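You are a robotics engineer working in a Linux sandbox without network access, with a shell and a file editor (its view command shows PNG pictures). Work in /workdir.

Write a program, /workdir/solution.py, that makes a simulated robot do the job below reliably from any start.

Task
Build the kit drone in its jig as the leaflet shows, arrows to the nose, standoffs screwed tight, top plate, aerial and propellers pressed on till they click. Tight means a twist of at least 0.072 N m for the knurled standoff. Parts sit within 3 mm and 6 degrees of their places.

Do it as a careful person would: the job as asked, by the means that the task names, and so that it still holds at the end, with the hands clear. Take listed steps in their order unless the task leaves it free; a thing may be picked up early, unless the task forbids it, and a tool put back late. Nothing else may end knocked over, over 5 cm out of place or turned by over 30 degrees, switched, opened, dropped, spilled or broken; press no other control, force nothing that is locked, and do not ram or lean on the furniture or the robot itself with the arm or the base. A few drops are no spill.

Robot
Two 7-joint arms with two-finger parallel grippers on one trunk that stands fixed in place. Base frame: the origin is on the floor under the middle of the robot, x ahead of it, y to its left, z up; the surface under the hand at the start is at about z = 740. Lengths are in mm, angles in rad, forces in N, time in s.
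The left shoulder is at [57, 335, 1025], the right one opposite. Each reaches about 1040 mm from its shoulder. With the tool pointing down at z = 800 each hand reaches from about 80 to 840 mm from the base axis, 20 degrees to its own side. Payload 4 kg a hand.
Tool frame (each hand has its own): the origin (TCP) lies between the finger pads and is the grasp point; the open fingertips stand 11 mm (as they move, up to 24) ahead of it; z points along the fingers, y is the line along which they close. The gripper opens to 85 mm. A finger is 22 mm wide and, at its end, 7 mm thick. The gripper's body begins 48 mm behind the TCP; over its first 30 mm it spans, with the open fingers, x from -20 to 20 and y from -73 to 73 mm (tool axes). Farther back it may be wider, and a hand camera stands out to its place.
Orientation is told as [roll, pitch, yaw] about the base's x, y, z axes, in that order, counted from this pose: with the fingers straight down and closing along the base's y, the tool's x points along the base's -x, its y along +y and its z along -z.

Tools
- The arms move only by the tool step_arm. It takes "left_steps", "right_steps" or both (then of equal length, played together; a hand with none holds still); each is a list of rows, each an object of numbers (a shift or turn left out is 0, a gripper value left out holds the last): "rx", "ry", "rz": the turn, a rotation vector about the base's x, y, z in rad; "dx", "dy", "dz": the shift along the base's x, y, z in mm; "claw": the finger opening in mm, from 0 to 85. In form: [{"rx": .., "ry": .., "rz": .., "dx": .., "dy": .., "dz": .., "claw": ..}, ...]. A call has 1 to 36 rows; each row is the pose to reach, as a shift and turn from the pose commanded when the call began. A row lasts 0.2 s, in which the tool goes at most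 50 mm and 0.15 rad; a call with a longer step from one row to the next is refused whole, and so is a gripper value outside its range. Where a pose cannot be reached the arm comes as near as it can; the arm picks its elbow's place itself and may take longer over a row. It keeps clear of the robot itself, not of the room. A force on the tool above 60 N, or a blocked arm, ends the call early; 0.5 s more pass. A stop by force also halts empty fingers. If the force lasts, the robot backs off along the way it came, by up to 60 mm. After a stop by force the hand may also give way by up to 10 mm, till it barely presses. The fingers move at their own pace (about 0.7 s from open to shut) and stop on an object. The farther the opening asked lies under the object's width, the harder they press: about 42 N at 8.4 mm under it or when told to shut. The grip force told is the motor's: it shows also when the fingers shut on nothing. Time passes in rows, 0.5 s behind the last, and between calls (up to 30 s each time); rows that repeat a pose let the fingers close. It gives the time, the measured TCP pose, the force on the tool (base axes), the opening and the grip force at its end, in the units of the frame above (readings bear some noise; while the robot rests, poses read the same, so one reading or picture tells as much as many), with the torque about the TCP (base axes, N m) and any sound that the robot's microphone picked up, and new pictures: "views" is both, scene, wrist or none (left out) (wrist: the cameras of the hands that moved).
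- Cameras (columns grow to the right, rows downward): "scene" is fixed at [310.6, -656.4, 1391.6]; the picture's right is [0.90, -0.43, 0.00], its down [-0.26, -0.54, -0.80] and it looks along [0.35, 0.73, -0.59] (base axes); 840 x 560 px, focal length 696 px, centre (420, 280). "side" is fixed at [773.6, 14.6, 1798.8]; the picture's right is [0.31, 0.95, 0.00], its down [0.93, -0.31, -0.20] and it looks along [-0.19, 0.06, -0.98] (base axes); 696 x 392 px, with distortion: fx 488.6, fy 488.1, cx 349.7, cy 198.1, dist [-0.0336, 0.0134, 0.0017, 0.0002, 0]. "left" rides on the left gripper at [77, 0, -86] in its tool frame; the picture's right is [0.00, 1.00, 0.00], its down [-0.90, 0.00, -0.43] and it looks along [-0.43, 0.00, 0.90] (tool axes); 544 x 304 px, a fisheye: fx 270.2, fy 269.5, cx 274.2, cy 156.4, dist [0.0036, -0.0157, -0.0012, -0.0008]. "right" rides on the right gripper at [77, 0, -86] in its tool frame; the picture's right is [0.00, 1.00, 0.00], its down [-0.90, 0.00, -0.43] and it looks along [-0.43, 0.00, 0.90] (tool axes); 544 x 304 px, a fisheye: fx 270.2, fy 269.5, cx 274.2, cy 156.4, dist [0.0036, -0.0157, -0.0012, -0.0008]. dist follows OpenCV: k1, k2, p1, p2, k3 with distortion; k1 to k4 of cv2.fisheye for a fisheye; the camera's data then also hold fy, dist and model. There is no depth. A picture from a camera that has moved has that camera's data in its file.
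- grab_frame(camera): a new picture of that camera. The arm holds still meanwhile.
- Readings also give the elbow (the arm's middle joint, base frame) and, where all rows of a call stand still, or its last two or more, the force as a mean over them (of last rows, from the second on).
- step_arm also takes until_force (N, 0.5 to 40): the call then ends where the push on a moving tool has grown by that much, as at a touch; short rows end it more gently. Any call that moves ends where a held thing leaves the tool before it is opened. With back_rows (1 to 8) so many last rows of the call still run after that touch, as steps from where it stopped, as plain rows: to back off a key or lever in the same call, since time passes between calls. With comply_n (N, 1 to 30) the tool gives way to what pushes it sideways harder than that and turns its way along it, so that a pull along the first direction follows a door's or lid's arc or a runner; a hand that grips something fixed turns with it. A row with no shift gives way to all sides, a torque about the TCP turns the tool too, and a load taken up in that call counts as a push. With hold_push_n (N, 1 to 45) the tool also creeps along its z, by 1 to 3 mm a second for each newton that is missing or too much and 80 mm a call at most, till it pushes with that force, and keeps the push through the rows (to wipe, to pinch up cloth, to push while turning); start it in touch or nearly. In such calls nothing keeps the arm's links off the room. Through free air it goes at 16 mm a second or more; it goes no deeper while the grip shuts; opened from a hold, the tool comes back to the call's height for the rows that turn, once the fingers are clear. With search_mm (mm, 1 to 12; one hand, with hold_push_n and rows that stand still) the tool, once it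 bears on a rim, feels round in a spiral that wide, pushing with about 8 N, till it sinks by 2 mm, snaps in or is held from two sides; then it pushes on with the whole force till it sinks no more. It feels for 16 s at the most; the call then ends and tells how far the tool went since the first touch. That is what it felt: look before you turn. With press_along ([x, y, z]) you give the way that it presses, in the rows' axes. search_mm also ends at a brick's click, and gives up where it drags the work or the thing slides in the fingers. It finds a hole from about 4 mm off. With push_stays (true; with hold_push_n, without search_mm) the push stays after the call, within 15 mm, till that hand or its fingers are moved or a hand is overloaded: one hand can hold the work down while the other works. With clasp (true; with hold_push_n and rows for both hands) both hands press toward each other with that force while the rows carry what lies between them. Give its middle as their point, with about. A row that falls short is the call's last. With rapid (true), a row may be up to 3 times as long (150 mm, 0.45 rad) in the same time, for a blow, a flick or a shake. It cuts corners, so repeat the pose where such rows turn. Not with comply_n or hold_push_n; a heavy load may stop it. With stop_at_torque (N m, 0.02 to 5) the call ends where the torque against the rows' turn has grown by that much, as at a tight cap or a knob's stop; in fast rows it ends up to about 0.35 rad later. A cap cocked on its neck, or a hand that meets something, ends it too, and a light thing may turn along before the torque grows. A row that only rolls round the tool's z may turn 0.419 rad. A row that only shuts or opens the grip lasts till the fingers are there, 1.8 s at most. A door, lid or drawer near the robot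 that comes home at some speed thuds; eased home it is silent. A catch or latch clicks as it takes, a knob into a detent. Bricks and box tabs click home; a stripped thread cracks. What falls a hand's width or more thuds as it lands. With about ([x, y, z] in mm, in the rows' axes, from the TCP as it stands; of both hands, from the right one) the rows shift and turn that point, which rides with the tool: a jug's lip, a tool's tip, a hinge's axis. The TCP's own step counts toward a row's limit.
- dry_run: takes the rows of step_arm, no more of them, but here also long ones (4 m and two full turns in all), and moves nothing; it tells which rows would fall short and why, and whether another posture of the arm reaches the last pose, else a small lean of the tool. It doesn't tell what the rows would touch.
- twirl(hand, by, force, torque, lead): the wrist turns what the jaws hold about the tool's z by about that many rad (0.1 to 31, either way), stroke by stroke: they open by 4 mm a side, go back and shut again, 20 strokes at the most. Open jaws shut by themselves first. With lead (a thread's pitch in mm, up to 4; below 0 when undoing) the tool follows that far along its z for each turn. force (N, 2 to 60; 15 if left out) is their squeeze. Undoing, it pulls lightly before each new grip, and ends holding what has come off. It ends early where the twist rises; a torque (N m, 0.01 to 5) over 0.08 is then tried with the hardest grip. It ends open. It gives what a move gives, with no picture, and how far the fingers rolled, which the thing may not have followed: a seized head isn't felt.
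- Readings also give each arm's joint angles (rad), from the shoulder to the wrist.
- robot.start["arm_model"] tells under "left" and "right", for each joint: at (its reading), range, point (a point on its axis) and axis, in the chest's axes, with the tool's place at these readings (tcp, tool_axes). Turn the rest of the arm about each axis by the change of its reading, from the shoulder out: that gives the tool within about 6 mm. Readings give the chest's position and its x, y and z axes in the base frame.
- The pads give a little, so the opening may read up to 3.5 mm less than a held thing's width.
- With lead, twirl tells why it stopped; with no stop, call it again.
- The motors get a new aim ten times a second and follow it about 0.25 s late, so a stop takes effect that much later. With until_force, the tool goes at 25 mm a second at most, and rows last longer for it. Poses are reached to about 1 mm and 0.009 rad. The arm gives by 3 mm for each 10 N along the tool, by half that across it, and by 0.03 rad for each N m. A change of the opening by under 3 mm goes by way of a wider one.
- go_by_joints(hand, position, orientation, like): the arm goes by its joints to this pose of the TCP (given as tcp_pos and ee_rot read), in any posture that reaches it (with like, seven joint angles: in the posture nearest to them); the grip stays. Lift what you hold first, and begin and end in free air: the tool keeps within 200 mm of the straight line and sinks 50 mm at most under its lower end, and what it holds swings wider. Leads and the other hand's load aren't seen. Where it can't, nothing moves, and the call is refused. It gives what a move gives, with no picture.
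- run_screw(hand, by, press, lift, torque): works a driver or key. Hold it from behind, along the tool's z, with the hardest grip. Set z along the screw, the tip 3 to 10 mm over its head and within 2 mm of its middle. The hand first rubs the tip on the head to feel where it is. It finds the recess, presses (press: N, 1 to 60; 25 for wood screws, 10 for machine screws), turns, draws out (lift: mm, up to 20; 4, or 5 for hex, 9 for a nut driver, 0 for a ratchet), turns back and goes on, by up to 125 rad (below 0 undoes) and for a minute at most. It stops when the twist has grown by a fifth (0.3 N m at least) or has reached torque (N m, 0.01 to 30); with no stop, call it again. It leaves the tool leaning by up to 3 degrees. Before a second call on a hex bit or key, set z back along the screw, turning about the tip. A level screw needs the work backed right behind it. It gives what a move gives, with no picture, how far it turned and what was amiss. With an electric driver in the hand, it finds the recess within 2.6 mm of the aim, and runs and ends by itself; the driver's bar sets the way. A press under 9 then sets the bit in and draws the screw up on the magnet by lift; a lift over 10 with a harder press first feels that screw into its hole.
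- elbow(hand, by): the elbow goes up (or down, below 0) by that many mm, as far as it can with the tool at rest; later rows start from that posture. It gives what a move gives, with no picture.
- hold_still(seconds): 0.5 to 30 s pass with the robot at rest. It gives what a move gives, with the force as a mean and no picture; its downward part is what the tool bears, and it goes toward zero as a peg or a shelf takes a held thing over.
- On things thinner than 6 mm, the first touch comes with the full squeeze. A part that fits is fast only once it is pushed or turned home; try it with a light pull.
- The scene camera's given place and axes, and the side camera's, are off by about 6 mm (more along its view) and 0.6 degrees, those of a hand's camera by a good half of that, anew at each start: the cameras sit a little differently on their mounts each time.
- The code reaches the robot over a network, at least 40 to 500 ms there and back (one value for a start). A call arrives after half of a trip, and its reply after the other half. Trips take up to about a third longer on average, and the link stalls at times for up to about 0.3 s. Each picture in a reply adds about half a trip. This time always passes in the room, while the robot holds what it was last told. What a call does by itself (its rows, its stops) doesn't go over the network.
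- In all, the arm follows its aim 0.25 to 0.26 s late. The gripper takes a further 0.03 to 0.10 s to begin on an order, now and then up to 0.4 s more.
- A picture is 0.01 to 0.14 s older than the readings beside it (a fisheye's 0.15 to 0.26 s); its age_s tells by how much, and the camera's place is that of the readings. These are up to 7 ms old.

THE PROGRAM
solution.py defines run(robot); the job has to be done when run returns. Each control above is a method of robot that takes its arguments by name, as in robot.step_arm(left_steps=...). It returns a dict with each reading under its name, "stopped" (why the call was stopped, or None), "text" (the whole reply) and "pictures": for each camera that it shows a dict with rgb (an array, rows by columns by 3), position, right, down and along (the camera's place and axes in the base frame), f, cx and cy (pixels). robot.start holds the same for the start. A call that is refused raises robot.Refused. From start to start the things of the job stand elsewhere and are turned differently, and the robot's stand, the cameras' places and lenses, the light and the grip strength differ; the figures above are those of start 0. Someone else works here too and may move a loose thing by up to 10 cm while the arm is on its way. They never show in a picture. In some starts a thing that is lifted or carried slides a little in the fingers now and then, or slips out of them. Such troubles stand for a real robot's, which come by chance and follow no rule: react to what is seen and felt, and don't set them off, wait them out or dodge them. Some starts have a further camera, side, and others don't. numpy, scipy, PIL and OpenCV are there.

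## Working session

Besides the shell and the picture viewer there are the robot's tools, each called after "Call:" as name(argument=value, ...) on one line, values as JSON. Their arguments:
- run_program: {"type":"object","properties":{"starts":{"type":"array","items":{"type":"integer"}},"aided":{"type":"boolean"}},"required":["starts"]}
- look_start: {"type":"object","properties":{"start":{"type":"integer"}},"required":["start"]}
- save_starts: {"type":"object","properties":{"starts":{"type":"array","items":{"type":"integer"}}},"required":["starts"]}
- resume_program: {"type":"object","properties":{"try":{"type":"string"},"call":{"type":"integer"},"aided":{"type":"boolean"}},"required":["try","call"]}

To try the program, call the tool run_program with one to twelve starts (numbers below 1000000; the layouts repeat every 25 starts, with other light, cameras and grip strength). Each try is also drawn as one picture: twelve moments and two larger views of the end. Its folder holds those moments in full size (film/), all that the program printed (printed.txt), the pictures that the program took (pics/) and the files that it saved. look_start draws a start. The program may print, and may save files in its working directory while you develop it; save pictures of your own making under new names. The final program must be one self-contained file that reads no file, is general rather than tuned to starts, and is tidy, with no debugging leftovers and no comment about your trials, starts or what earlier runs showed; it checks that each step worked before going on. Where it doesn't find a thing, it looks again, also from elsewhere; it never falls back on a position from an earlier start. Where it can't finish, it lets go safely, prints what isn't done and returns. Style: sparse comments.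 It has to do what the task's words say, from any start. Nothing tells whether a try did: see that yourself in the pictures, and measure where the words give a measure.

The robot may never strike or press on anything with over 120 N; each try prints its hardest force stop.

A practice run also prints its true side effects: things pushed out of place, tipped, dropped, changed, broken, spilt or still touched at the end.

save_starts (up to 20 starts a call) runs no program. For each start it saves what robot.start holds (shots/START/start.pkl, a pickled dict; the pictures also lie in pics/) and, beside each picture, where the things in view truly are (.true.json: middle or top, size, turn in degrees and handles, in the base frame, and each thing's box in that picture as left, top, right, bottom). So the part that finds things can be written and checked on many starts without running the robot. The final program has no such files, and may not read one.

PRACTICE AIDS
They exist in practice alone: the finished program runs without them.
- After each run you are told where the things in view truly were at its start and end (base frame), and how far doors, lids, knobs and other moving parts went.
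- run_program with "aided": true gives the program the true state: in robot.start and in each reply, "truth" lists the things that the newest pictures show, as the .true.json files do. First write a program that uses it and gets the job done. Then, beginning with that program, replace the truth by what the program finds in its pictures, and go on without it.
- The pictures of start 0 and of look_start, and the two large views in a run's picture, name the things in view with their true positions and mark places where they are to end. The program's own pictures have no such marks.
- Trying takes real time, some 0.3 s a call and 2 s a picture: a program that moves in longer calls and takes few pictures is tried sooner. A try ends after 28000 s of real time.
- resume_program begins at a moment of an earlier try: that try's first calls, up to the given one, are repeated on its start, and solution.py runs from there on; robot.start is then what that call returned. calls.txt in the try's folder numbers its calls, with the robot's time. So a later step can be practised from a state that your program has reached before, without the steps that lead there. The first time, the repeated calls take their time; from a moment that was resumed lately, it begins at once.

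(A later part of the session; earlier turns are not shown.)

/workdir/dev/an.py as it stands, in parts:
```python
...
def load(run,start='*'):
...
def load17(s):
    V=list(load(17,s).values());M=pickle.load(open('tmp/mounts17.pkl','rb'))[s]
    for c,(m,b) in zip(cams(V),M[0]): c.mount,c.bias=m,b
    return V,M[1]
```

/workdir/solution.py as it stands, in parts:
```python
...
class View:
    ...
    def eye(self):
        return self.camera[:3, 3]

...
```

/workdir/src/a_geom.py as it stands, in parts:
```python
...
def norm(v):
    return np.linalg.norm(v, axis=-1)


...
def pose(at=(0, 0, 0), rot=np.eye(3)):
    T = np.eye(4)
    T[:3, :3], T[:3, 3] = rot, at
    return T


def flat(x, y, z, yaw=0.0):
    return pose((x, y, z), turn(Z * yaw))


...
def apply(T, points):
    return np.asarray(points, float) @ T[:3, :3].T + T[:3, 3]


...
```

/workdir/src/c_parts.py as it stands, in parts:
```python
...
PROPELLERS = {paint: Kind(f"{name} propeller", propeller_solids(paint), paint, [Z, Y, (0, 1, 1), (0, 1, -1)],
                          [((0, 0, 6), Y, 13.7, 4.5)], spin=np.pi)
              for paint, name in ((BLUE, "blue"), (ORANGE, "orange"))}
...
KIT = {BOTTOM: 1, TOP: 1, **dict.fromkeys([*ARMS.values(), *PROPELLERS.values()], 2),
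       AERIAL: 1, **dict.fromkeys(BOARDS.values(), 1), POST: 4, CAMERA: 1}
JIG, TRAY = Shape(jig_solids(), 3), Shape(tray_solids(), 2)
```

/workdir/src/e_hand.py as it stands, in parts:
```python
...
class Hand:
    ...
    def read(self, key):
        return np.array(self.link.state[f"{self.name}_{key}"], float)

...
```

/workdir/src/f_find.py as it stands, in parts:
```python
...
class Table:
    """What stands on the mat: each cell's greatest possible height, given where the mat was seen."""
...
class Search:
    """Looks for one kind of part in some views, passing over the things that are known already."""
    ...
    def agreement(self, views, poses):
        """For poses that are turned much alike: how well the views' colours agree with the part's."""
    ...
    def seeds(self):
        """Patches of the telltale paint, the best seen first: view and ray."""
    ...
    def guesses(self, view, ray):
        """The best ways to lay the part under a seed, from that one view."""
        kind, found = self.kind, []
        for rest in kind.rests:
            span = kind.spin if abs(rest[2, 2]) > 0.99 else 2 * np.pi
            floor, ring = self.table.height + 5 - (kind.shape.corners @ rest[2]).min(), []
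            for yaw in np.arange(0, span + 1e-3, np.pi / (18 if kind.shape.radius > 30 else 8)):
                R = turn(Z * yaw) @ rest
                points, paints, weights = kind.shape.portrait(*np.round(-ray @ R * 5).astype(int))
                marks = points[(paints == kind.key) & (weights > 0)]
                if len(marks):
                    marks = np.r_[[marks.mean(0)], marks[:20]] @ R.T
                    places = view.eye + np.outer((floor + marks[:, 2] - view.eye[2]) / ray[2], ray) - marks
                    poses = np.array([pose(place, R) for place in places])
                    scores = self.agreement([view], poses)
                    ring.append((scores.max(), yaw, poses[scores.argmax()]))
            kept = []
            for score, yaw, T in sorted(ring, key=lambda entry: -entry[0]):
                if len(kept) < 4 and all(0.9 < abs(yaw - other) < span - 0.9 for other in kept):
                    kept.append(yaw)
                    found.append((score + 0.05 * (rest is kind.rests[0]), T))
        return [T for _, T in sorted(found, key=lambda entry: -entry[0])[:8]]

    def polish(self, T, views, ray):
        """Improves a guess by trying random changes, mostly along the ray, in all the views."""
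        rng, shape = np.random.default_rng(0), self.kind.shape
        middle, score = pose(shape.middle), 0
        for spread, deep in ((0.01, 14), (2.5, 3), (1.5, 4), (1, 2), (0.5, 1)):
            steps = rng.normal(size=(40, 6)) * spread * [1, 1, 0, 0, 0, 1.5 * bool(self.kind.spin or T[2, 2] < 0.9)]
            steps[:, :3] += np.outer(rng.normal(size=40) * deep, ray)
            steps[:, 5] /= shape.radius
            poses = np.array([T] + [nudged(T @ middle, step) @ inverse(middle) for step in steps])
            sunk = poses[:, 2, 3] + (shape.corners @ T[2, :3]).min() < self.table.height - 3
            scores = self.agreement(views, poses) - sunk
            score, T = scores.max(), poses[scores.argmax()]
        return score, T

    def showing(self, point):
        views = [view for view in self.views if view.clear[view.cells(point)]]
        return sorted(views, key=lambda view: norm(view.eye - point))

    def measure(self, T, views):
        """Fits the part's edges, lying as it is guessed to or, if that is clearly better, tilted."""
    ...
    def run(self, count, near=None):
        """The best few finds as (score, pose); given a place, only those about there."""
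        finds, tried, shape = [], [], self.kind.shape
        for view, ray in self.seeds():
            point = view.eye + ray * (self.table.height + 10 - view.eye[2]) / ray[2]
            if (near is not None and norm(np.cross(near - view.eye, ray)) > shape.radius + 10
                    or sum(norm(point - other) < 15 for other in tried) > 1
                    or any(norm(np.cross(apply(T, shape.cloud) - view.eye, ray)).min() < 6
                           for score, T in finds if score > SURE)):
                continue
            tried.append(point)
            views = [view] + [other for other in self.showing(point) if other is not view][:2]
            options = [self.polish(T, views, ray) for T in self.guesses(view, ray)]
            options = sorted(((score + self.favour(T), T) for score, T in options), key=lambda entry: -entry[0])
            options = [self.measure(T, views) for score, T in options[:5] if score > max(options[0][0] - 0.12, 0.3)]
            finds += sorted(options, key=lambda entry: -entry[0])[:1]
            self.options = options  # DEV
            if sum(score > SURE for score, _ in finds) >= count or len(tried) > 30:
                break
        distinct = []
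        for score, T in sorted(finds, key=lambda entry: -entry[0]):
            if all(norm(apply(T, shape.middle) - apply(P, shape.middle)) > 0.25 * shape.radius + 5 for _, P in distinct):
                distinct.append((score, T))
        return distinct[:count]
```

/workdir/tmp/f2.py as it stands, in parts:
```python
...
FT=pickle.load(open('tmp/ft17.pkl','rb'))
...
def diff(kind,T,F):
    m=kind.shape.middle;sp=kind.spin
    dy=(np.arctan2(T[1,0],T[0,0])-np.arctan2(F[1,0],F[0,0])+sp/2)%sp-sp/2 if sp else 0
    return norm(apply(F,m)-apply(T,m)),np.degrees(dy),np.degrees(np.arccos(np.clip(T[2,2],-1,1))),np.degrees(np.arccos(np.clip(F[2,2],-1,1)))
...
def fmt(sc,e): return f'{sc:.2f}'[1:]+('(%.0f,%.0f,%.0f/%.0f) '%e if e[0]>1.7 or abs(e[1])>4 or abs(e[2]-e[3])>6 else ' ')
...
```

View /workdir/tmp/a.png

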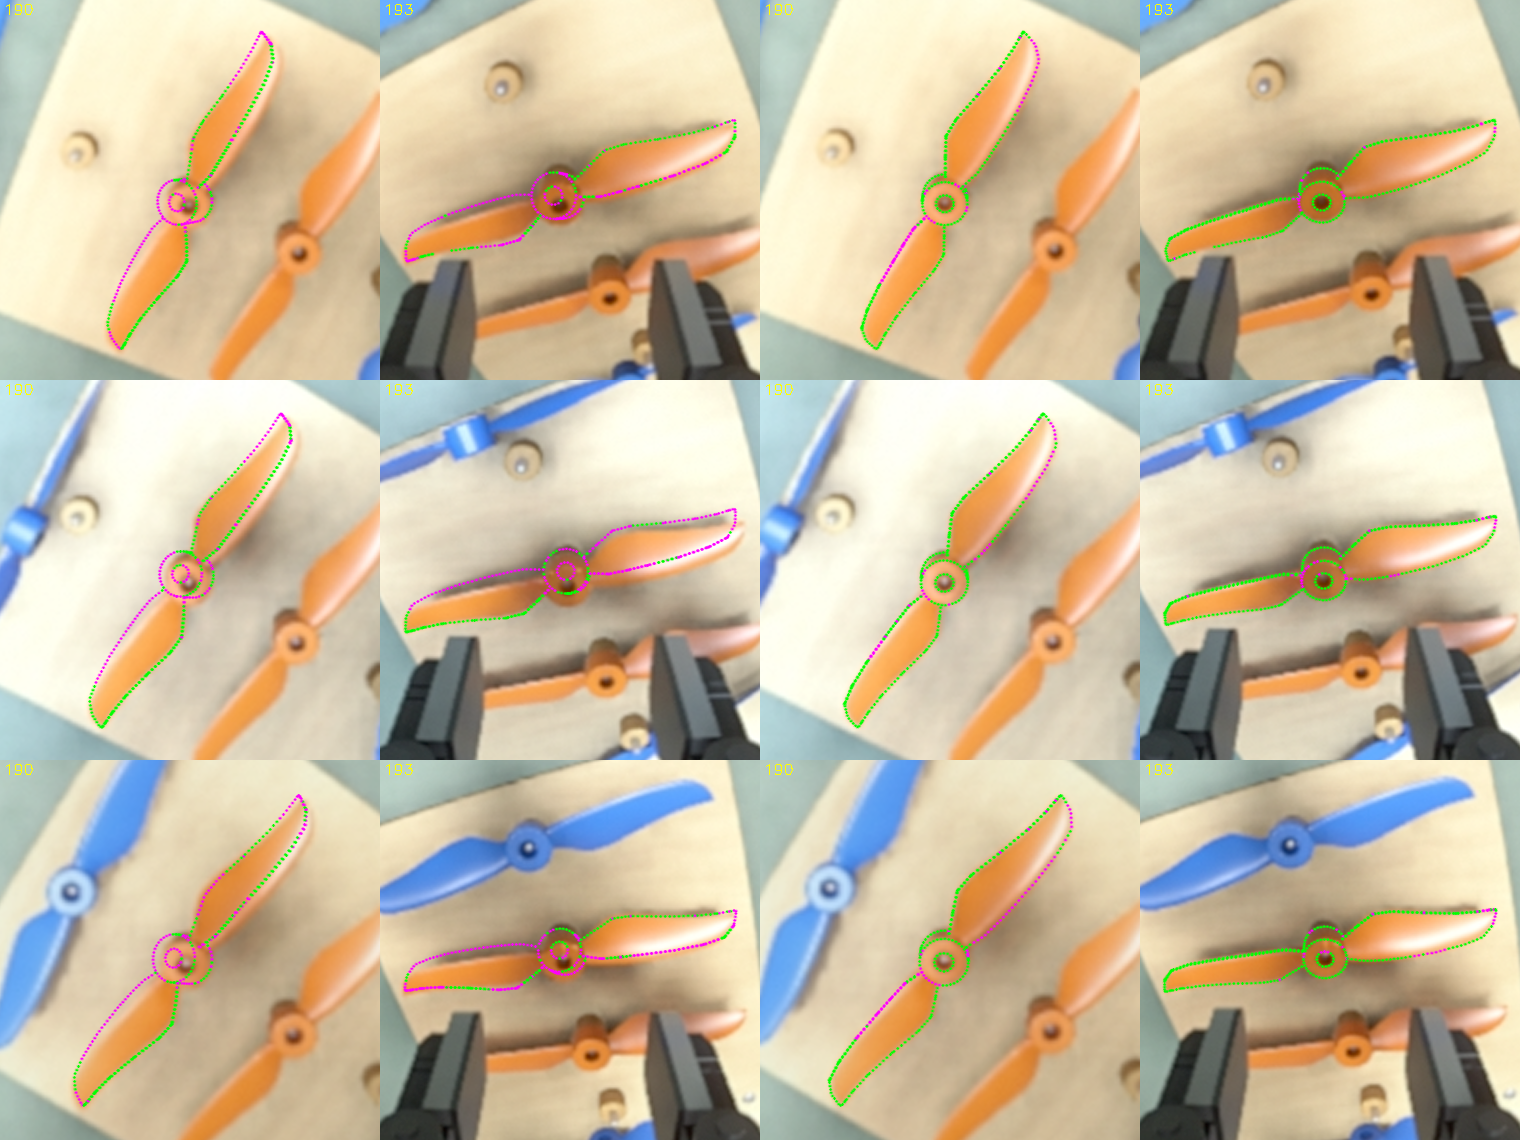

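```bash
cd /workdir && python3 - <<'E'
p='src/f_find.py';s=open(p).read()
s=s.replace('''        for spread, deep in ((0.01, 14), (2.5, 3), (1.5, 4), (1, 2), (0.5, 1)):
            steps = rng.normal(size=(40, 6)) * spread * [1, 1, 0, 0, 0, 1.5 * bool(self.kind.spin or T[2, 2] < 0.9)]
            steps[:, :3] += np.outer(rng.normal(size=40) * deep, ray)
            steps[:, 5] /= shape.radius
''','''        turning = 1.5 / shape.radius if self.kind.spin or T[2, 2] < 0.9 else 0
        for spread, deep in ((2.5, 0), (1.2, 0), (0, 14), (1, 4), (0.7, 2), (0.4, 1)):
            steps = rng.normal(size=(50, 6)) * spread * [1, 1, 0, 0, 0, turning]
            steps[:, :3] += np.outer(rng.normal(size=50) * deep, ray)
''').replace("scores = self.agreement(views, poses) - sunk","scores = self.agreement(views if deep else views[:1], poses) - sunk")
s=s.replace("for _, T in sorted(found, key=lambda entry: -entry[0])[:8]]","for _, T in sorted(found, key=lambda entry: -entry[0])[:10]]")
s=s.replace("options[:5] if score > max(options[0][0] - 0.12, 0.3)","options[:6] if score > max(options[0][0] - 0.15, 0.3)")
open(p,'w').write(s)
E
export OMP_NUM_THREADS=1; python3 tmp/f2.py 102 103 105 109 110 114 > tmp/o1 2>&1 & python3 tmp/f2.py 115 116 117 122 123 124 > tmp/o2 2>&1; wait; cat tmp/o1 tmp/o2 | sed 's/aae.*sst/sst/'
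```

```text
102 19s oar:.86 .83 bpr:.88 .78(86,-26,0/0) opr:.70(39,0,0/0) .68 sst:.88 .78 .78 .77 cca:.73 
    close 
103 19s oar:.82 .81 bpr:.85(98,-1,0/0) .70(2,-1,90/90) opr:.78(38,-0,0/0) .72 sst:.88 .85 .84 .78 cca:.73 
    close 
105 17s oar:.83 .77 bpr:.83(92,5,0/0) .81 opr:.72(38,-0,0/0) .67 sst:.82 .77 .76 .74 cca:.76 
    close oar:.59 opr:.50(6,-3,43/0)
109 24s oar:.80 .65(8,-12,0/0) bpr:.67(84,14,42/0) .65 opr:.70 .54(46,1,0/0) sst:.80 .78 .77 .72 cca:.68 
    close oar:.59 opr:.55(7,-1,33/0)
110 34s oar:.82 .76 bpr:.82(92,11,0/0) .62 opr:.62(38,-0,0/0) .57 sst:.86 .85 .77 .55 cca:.74 
    close sst:.54
114 26s oar:.75 .74 bpr:.87(76,-1,0/0) .86 opr:.72(38,0,0/0) .71 sst:.84 .84 .67 .66 cca:.34(857,30,14/0) 
    close oar:.57 cca:NONE opr:.51(1,1,31/0)
115 23s oar:.81 .79 bpr:.85(76,-1,0/0) .83 opr:.67 .65(38,-0,0/0) sst:.76 .72 .68 .59 cca:.77 
    close mbo:.52
116 20s oar:.79 .73 bpr:.82(88,-4,0/0) .81 opr:.68 .63(38,-0,0/0) sst:.90 .86 .83 .80 cca:.69 
    close 
117 36s oar:.81 .77 bpr:.80 .77(76,-1,0/0) opr:.50(43,0,0/0) .49(13,2,0/0) sst:.86 .84 .81(2,0,0/0) .55 cca:.72 
    close oar:.37 opr:NONE
122 25s oar:.78 .73 bpr:.80 .70(98,-4,96/0) opr:.73 .70(38,-0,0/0) sst:.82 .79 .74 .73 cca:.65 
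    close bpl:.60 oar:.54 opr:.48(2,1,24/0)
123 18s oar:.80 .69 bpr:.85(76,-1,0/0) .78 opr:.75(38,-0,0/0) .67 sst:.87 .87 .86 .82 cca:.76 
    close oar:.58
124 24s oar:.86 .81 bpr:.87(76,-1,0/0) .83 opr:.78 .73(38,-0,1/0) sst:.84 .84 .76 .65 cca:.73 
    close opr:.50(2,0,32/0)
```

```bash
cd /workdir && cat > tmp/f5.py <<'E'
exec(open('/workdir/tmp/f2.py').read().split('for s in [int')[0])
ims=[];kind=PROPELLERS[ORANGE]
for s in (105,124):
    V,J=load17(s);S=[v for v in V if v.p['tag'] in('survey','cal')]
    known=[(JIG,J),(TRAY,flat(J[0,3]-5,J[1,3]-240,746))];tb=Table(S,740,known)
    known+=[(next(k.shape for k in KIT if k.name==n),T) for n,T in pickle.load(open(f'tmp/known{s}.pkl','rb')) if n]
    n,k,F,ns=[f for f in FT[s] if 'prop' in f[0] and f[1]==1][0];m=apply(F,kind.shape.middle)
    kn=[(sh,T) for sh,T in known if sh is not kind.shape or norm(apply(T,sh.middle)-m)>12];W=[v for v in V if v.n in ns]
    se=Search(kind,W,kn,tb)
    for v,ray in se.seeds()[:2]:
        print('seed',v.n,norm(np.cross(m-v.eye,ray)))
        for T in se.guesses(v,ray):
            if T[2,2]>.5:
                sc,P=se.polish(T,[v]+[w for w in W if w is not v],ray);s2,Q=se.measure(P,W)
                print('  ',fmt(se.agreement([v],T[None])[0],diff(kind,T,F)),fmt(sc,diff(kind,P,F)),(P-F)[:3,3],fmt(s2,diff(kind,Q,F)),(Q-F)[:3,3])
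E
python3 tmp/f5.py
```

```text
seed 193 9.20763651135011
   .63(24,10,45/0)  .60(23,7,45/0)  [ -0.93 -22.36  -4.8 ] .35(20,3,47/0)  [ -2.39 -19.38  -5.44]
   .58(20,10,0/0)  .66(16,3,0/0)  [ -1.34 -15.74   1.85] .44(14,2,0/0)  [ -1.41 -14.1   -2.61]
   .46(9,-0,45/0)  .61(3,1,45/0)  [ 3.13  1.38 -0.93] .49(1,1,33/0)  [1.74 0.45 0.33]
seed 190 3.3312756307467657
   .54(36,-0,0/0)  .63(22,-2,0/0)  [ -0.68 -22.33  -0.41] .40(20,-2,0/0)  [ -0.07 -19.67  -3.54]
   .56(10,-0,45/0)  .62(6,-3,45/0)  [-4.7  -1.27 -4.24] .50(6,-3,43/0)  [-4.15 -0.13 -4.73]
   .53(8,-0,45/0)  .61(5,1,45/0)  [ 3.1  -0.2  -3.45] .50(1,1,32/0)  [1.64 0.49 0.68]
seed 193 4.022163762032928
   .57(24,10,45/0)  .62(21,3,45/0)  [ -2.56 -20.33  -3.  ] .35(19,4,47/0)  [ -2.18 -17.52  -6.25]
   .50(45,-0,0/0)  .53(44,0,0/0)  [  0.02 -44.01  -3.19] .34(47,-5,0/0)  [ -1.46 -46.67  -5.72]
   .41(21,10,45/0)  .59(18,5,45/0)  [  1.64 -17.69   2.7 ] .40(19,4,25/0)  [  1.25 -18.59  -0.72]
   .33(9,-50,45/0)  .36(11,-40,45/0)  [-2.49  8.4  -7.05] .18(11,-44,52/0)  [-1.83  9.68 -7.03]
   .26(27,-80,45/0)  .32(32,-81,45/0)  [23.66 15.99 -8.28] .15(23,-78,44/0)  [15.88 13.22 -3.67]
seed 190 3.855433721357918
   .64(28,-0,0/0)  .64(23,0,0/0)  [ -0.27 -22.51  -4.02] .42(23,-0,0/0)  [  1.02 -21.33  -8.28]
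   .56(11,-0,45/0)  .56(10,-4,45/0)  [-3.65  4.26 -7.19] .48(7,-3,46/0)  [-4.46  1.85 -4.87]
   .53(9,-0,45/0)  .66(8,2,45/0)  [ 3.52 -2.88 -5.96] .50(2,0,32/0)  [ 2.06 -0.1  -1.49]
   .24(12,-60,45/0)  .27(17,-66,45/0)  [-1.24 19.61 -3.2 ] .19(16,-63,43/0)  [-1.54 19.   -1.41]
```

```bash
cd /workdir && python3 - <<'E'
p='src/f_find.py';s=open(p).read()
a=s.index('    def polish(');b=s.index('    def showing(')
s=s[:a]+'''    def polish(self, T, views, ray):
        """Improves a guess by random shifts and turns: across, lengthwise, and with more views along the ray."""
        rng, shape = np.random.default_rng(0), self.kind.shape
        turning = 2 / shape.radius if self.kind.spin or T[2, 2] < 0.9 else 0
        for across, along, deep in ((2.5, 0, 0), (1, 0, 0), (0.4, 0.3, 0), (1.5, 0.1, 0), (0, 0, 14),
                                    (1.5, 0, 4), (0.4, 0.25, 1), (0.7, 0, 2), (0.4, 0, 1)):
            dice = rng.normal(size=(5, 70)) * (np.arange(70) > 0)
            poses = np.tile(T, (70, 1, 1))
            poses[:, :3, :3] = Rotation.from_rotvec(np.outer(dice[4] * across * turning, Z)).as_matrix() @ T[:3, :3]
            poses[:, :3, 3] = (apply(T, shape.middle) - poses[:, :3, :3] @ shape.middle
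                               + dice[:4].T @ [X * across, Y * across, T[:3, 0] * along * shape.radius, ray * deep])
            sunk = poses[:, 2, 3] + (shape.corners @ T[2, :3]).min() < self.table.height - 3
            scores = self.agreement(views if deep else views[:1], poses) - sunk
            T = poses[scores.argmax()]
        return scores.max(), T

'''+s[b:]
s=s.replace('''                    marks = np.r_[[marks.mean(0)], marks[:20]] @ R.T
                    places = view.eye + np.outer((floor + marks[:, 2] - view.eye[2]) / ray[2], ray) - marks
                    poses = np.array([pose(place, R) for place in places])
''','''                    marks = np.r_[[marks.mean(0)], marks[:30]] @ R.T
                    poses = np.tile(pose(rot=R), (len(marks), 1, 1))
                    poses[:, :3, 3] = view.eye + np.outer((floor + marks[:, 2] - view.eye[2]) / ray[2], ray) - marks
''').replace("self.table.height + 5 - (kind","self.table.height + 8 - (kind").replace("(18 if kind.shape.radius > 30 else 8)","(24 if kind.shape.radius > 30 else 8)")
open(p,'w').write(s)
p='src/a_geom.py';s=open(p).read()
s=s.replace("    return np.linalg.norm(v, axis=-1)","    return np.sqrt(np.einsum(\"...i,...i\", v, v))")
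open(p,'w').write(s)
E
export OMP_NUM_THREADS=1; python3 tmp/f2.py 102 103 105 109 110 114 > tmp/o1 2>&1 & python3 tmp/f2.py 115 116 117 122 123 124 > tmp/o2 2>&1; wait; cat tmp/o1 tmp/o2 | sed 's/aae.*sst/sst/'
```

```text
102 18s oar:.86 .83 bpr:.88 .78(86,-26,0/0) opr:.69(39,-0,1/0) .69 sst:.88 .78 .78 .77 cca:.73 
    close 
103 22s oar:.82 .81 bpr:.85(98,-1,0/0) .70(2,-1,90/90) opr:.78(38,-0,0/0) .73 sst:.88 .86 .84 .78 cca:.73 
    close 
105 16s oar:.83 .77 bpr:.83(92,5,0/0) .81 opr:.72(38,-0,0/0) .67 sst:.83 .78 .76 .74 cca:.76 
    close oar:.59
109 16s oar:.80 .80 bpr:.67(84,14,42/0) .65 opr:.71(38,-0,0/0) .70 sst:.80 .78 .77 .72 cca:.68 
    close oar:.59
110 37s oar:.82 .76 bpr:.78(92,11,0/0) .62 opr:.62(38,-0,0/0) .57 sst:.86 .85 .77 .55 cca:.74 
    close sst:.54
114 30s oar:.75 .74 bpr:.87(76,-1,0/0) .86 opr:.72(38,0,0/0) .71 sst:.84 .84 .67 .67 cca:.30(845,-44,0/0) 
    close oar:.56 cca:NONE
115 24s oar:.81 .79 bpr:.85(76,-1,0/0) .83 opr:.67 .65(38,-0,0/0) sst:.76 .72 .68 .59 cca:.77 
    close mbo:.52
116 23s oar:.79 .73 bpr:.82(88,-4,0/0) .81 opr:.68 .63(38,-0,0/0) sst:.90 .86 .83 .81 cca:.69 
    close 
117 37s oar:.81 .77 bpr:.82 .77(76,-1,0/0) opr:.50(43,0,0/0) .49(13,2,0/0) sst:.86 .84 .81(2,0,0/0) .55 cca:.72 
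    close oar:.37 opr:NONE
122 24s oar:.78 .73 bpr:.80 .70(98,-4,96/0) opr:.73 .70(38,-0,0/0) sst:.82 .79 .74 .72 cca:.65 
    close bpl:.60 oar:.54
123 19s oar:.80 .69 bpr:.85(76,-1,0/0) .78 opr:.75(38,-0,0/0) .67 sst:.87 .87 .86 .82 cca:.76 
    close oar:.58
124 25s oar:.86 .81 bpr:.87(76,-1,0/0) .83 opr:.78 .73(38,-0,0/0) sst:.85 .83 .76 .65 cca:.73 
    close 
```

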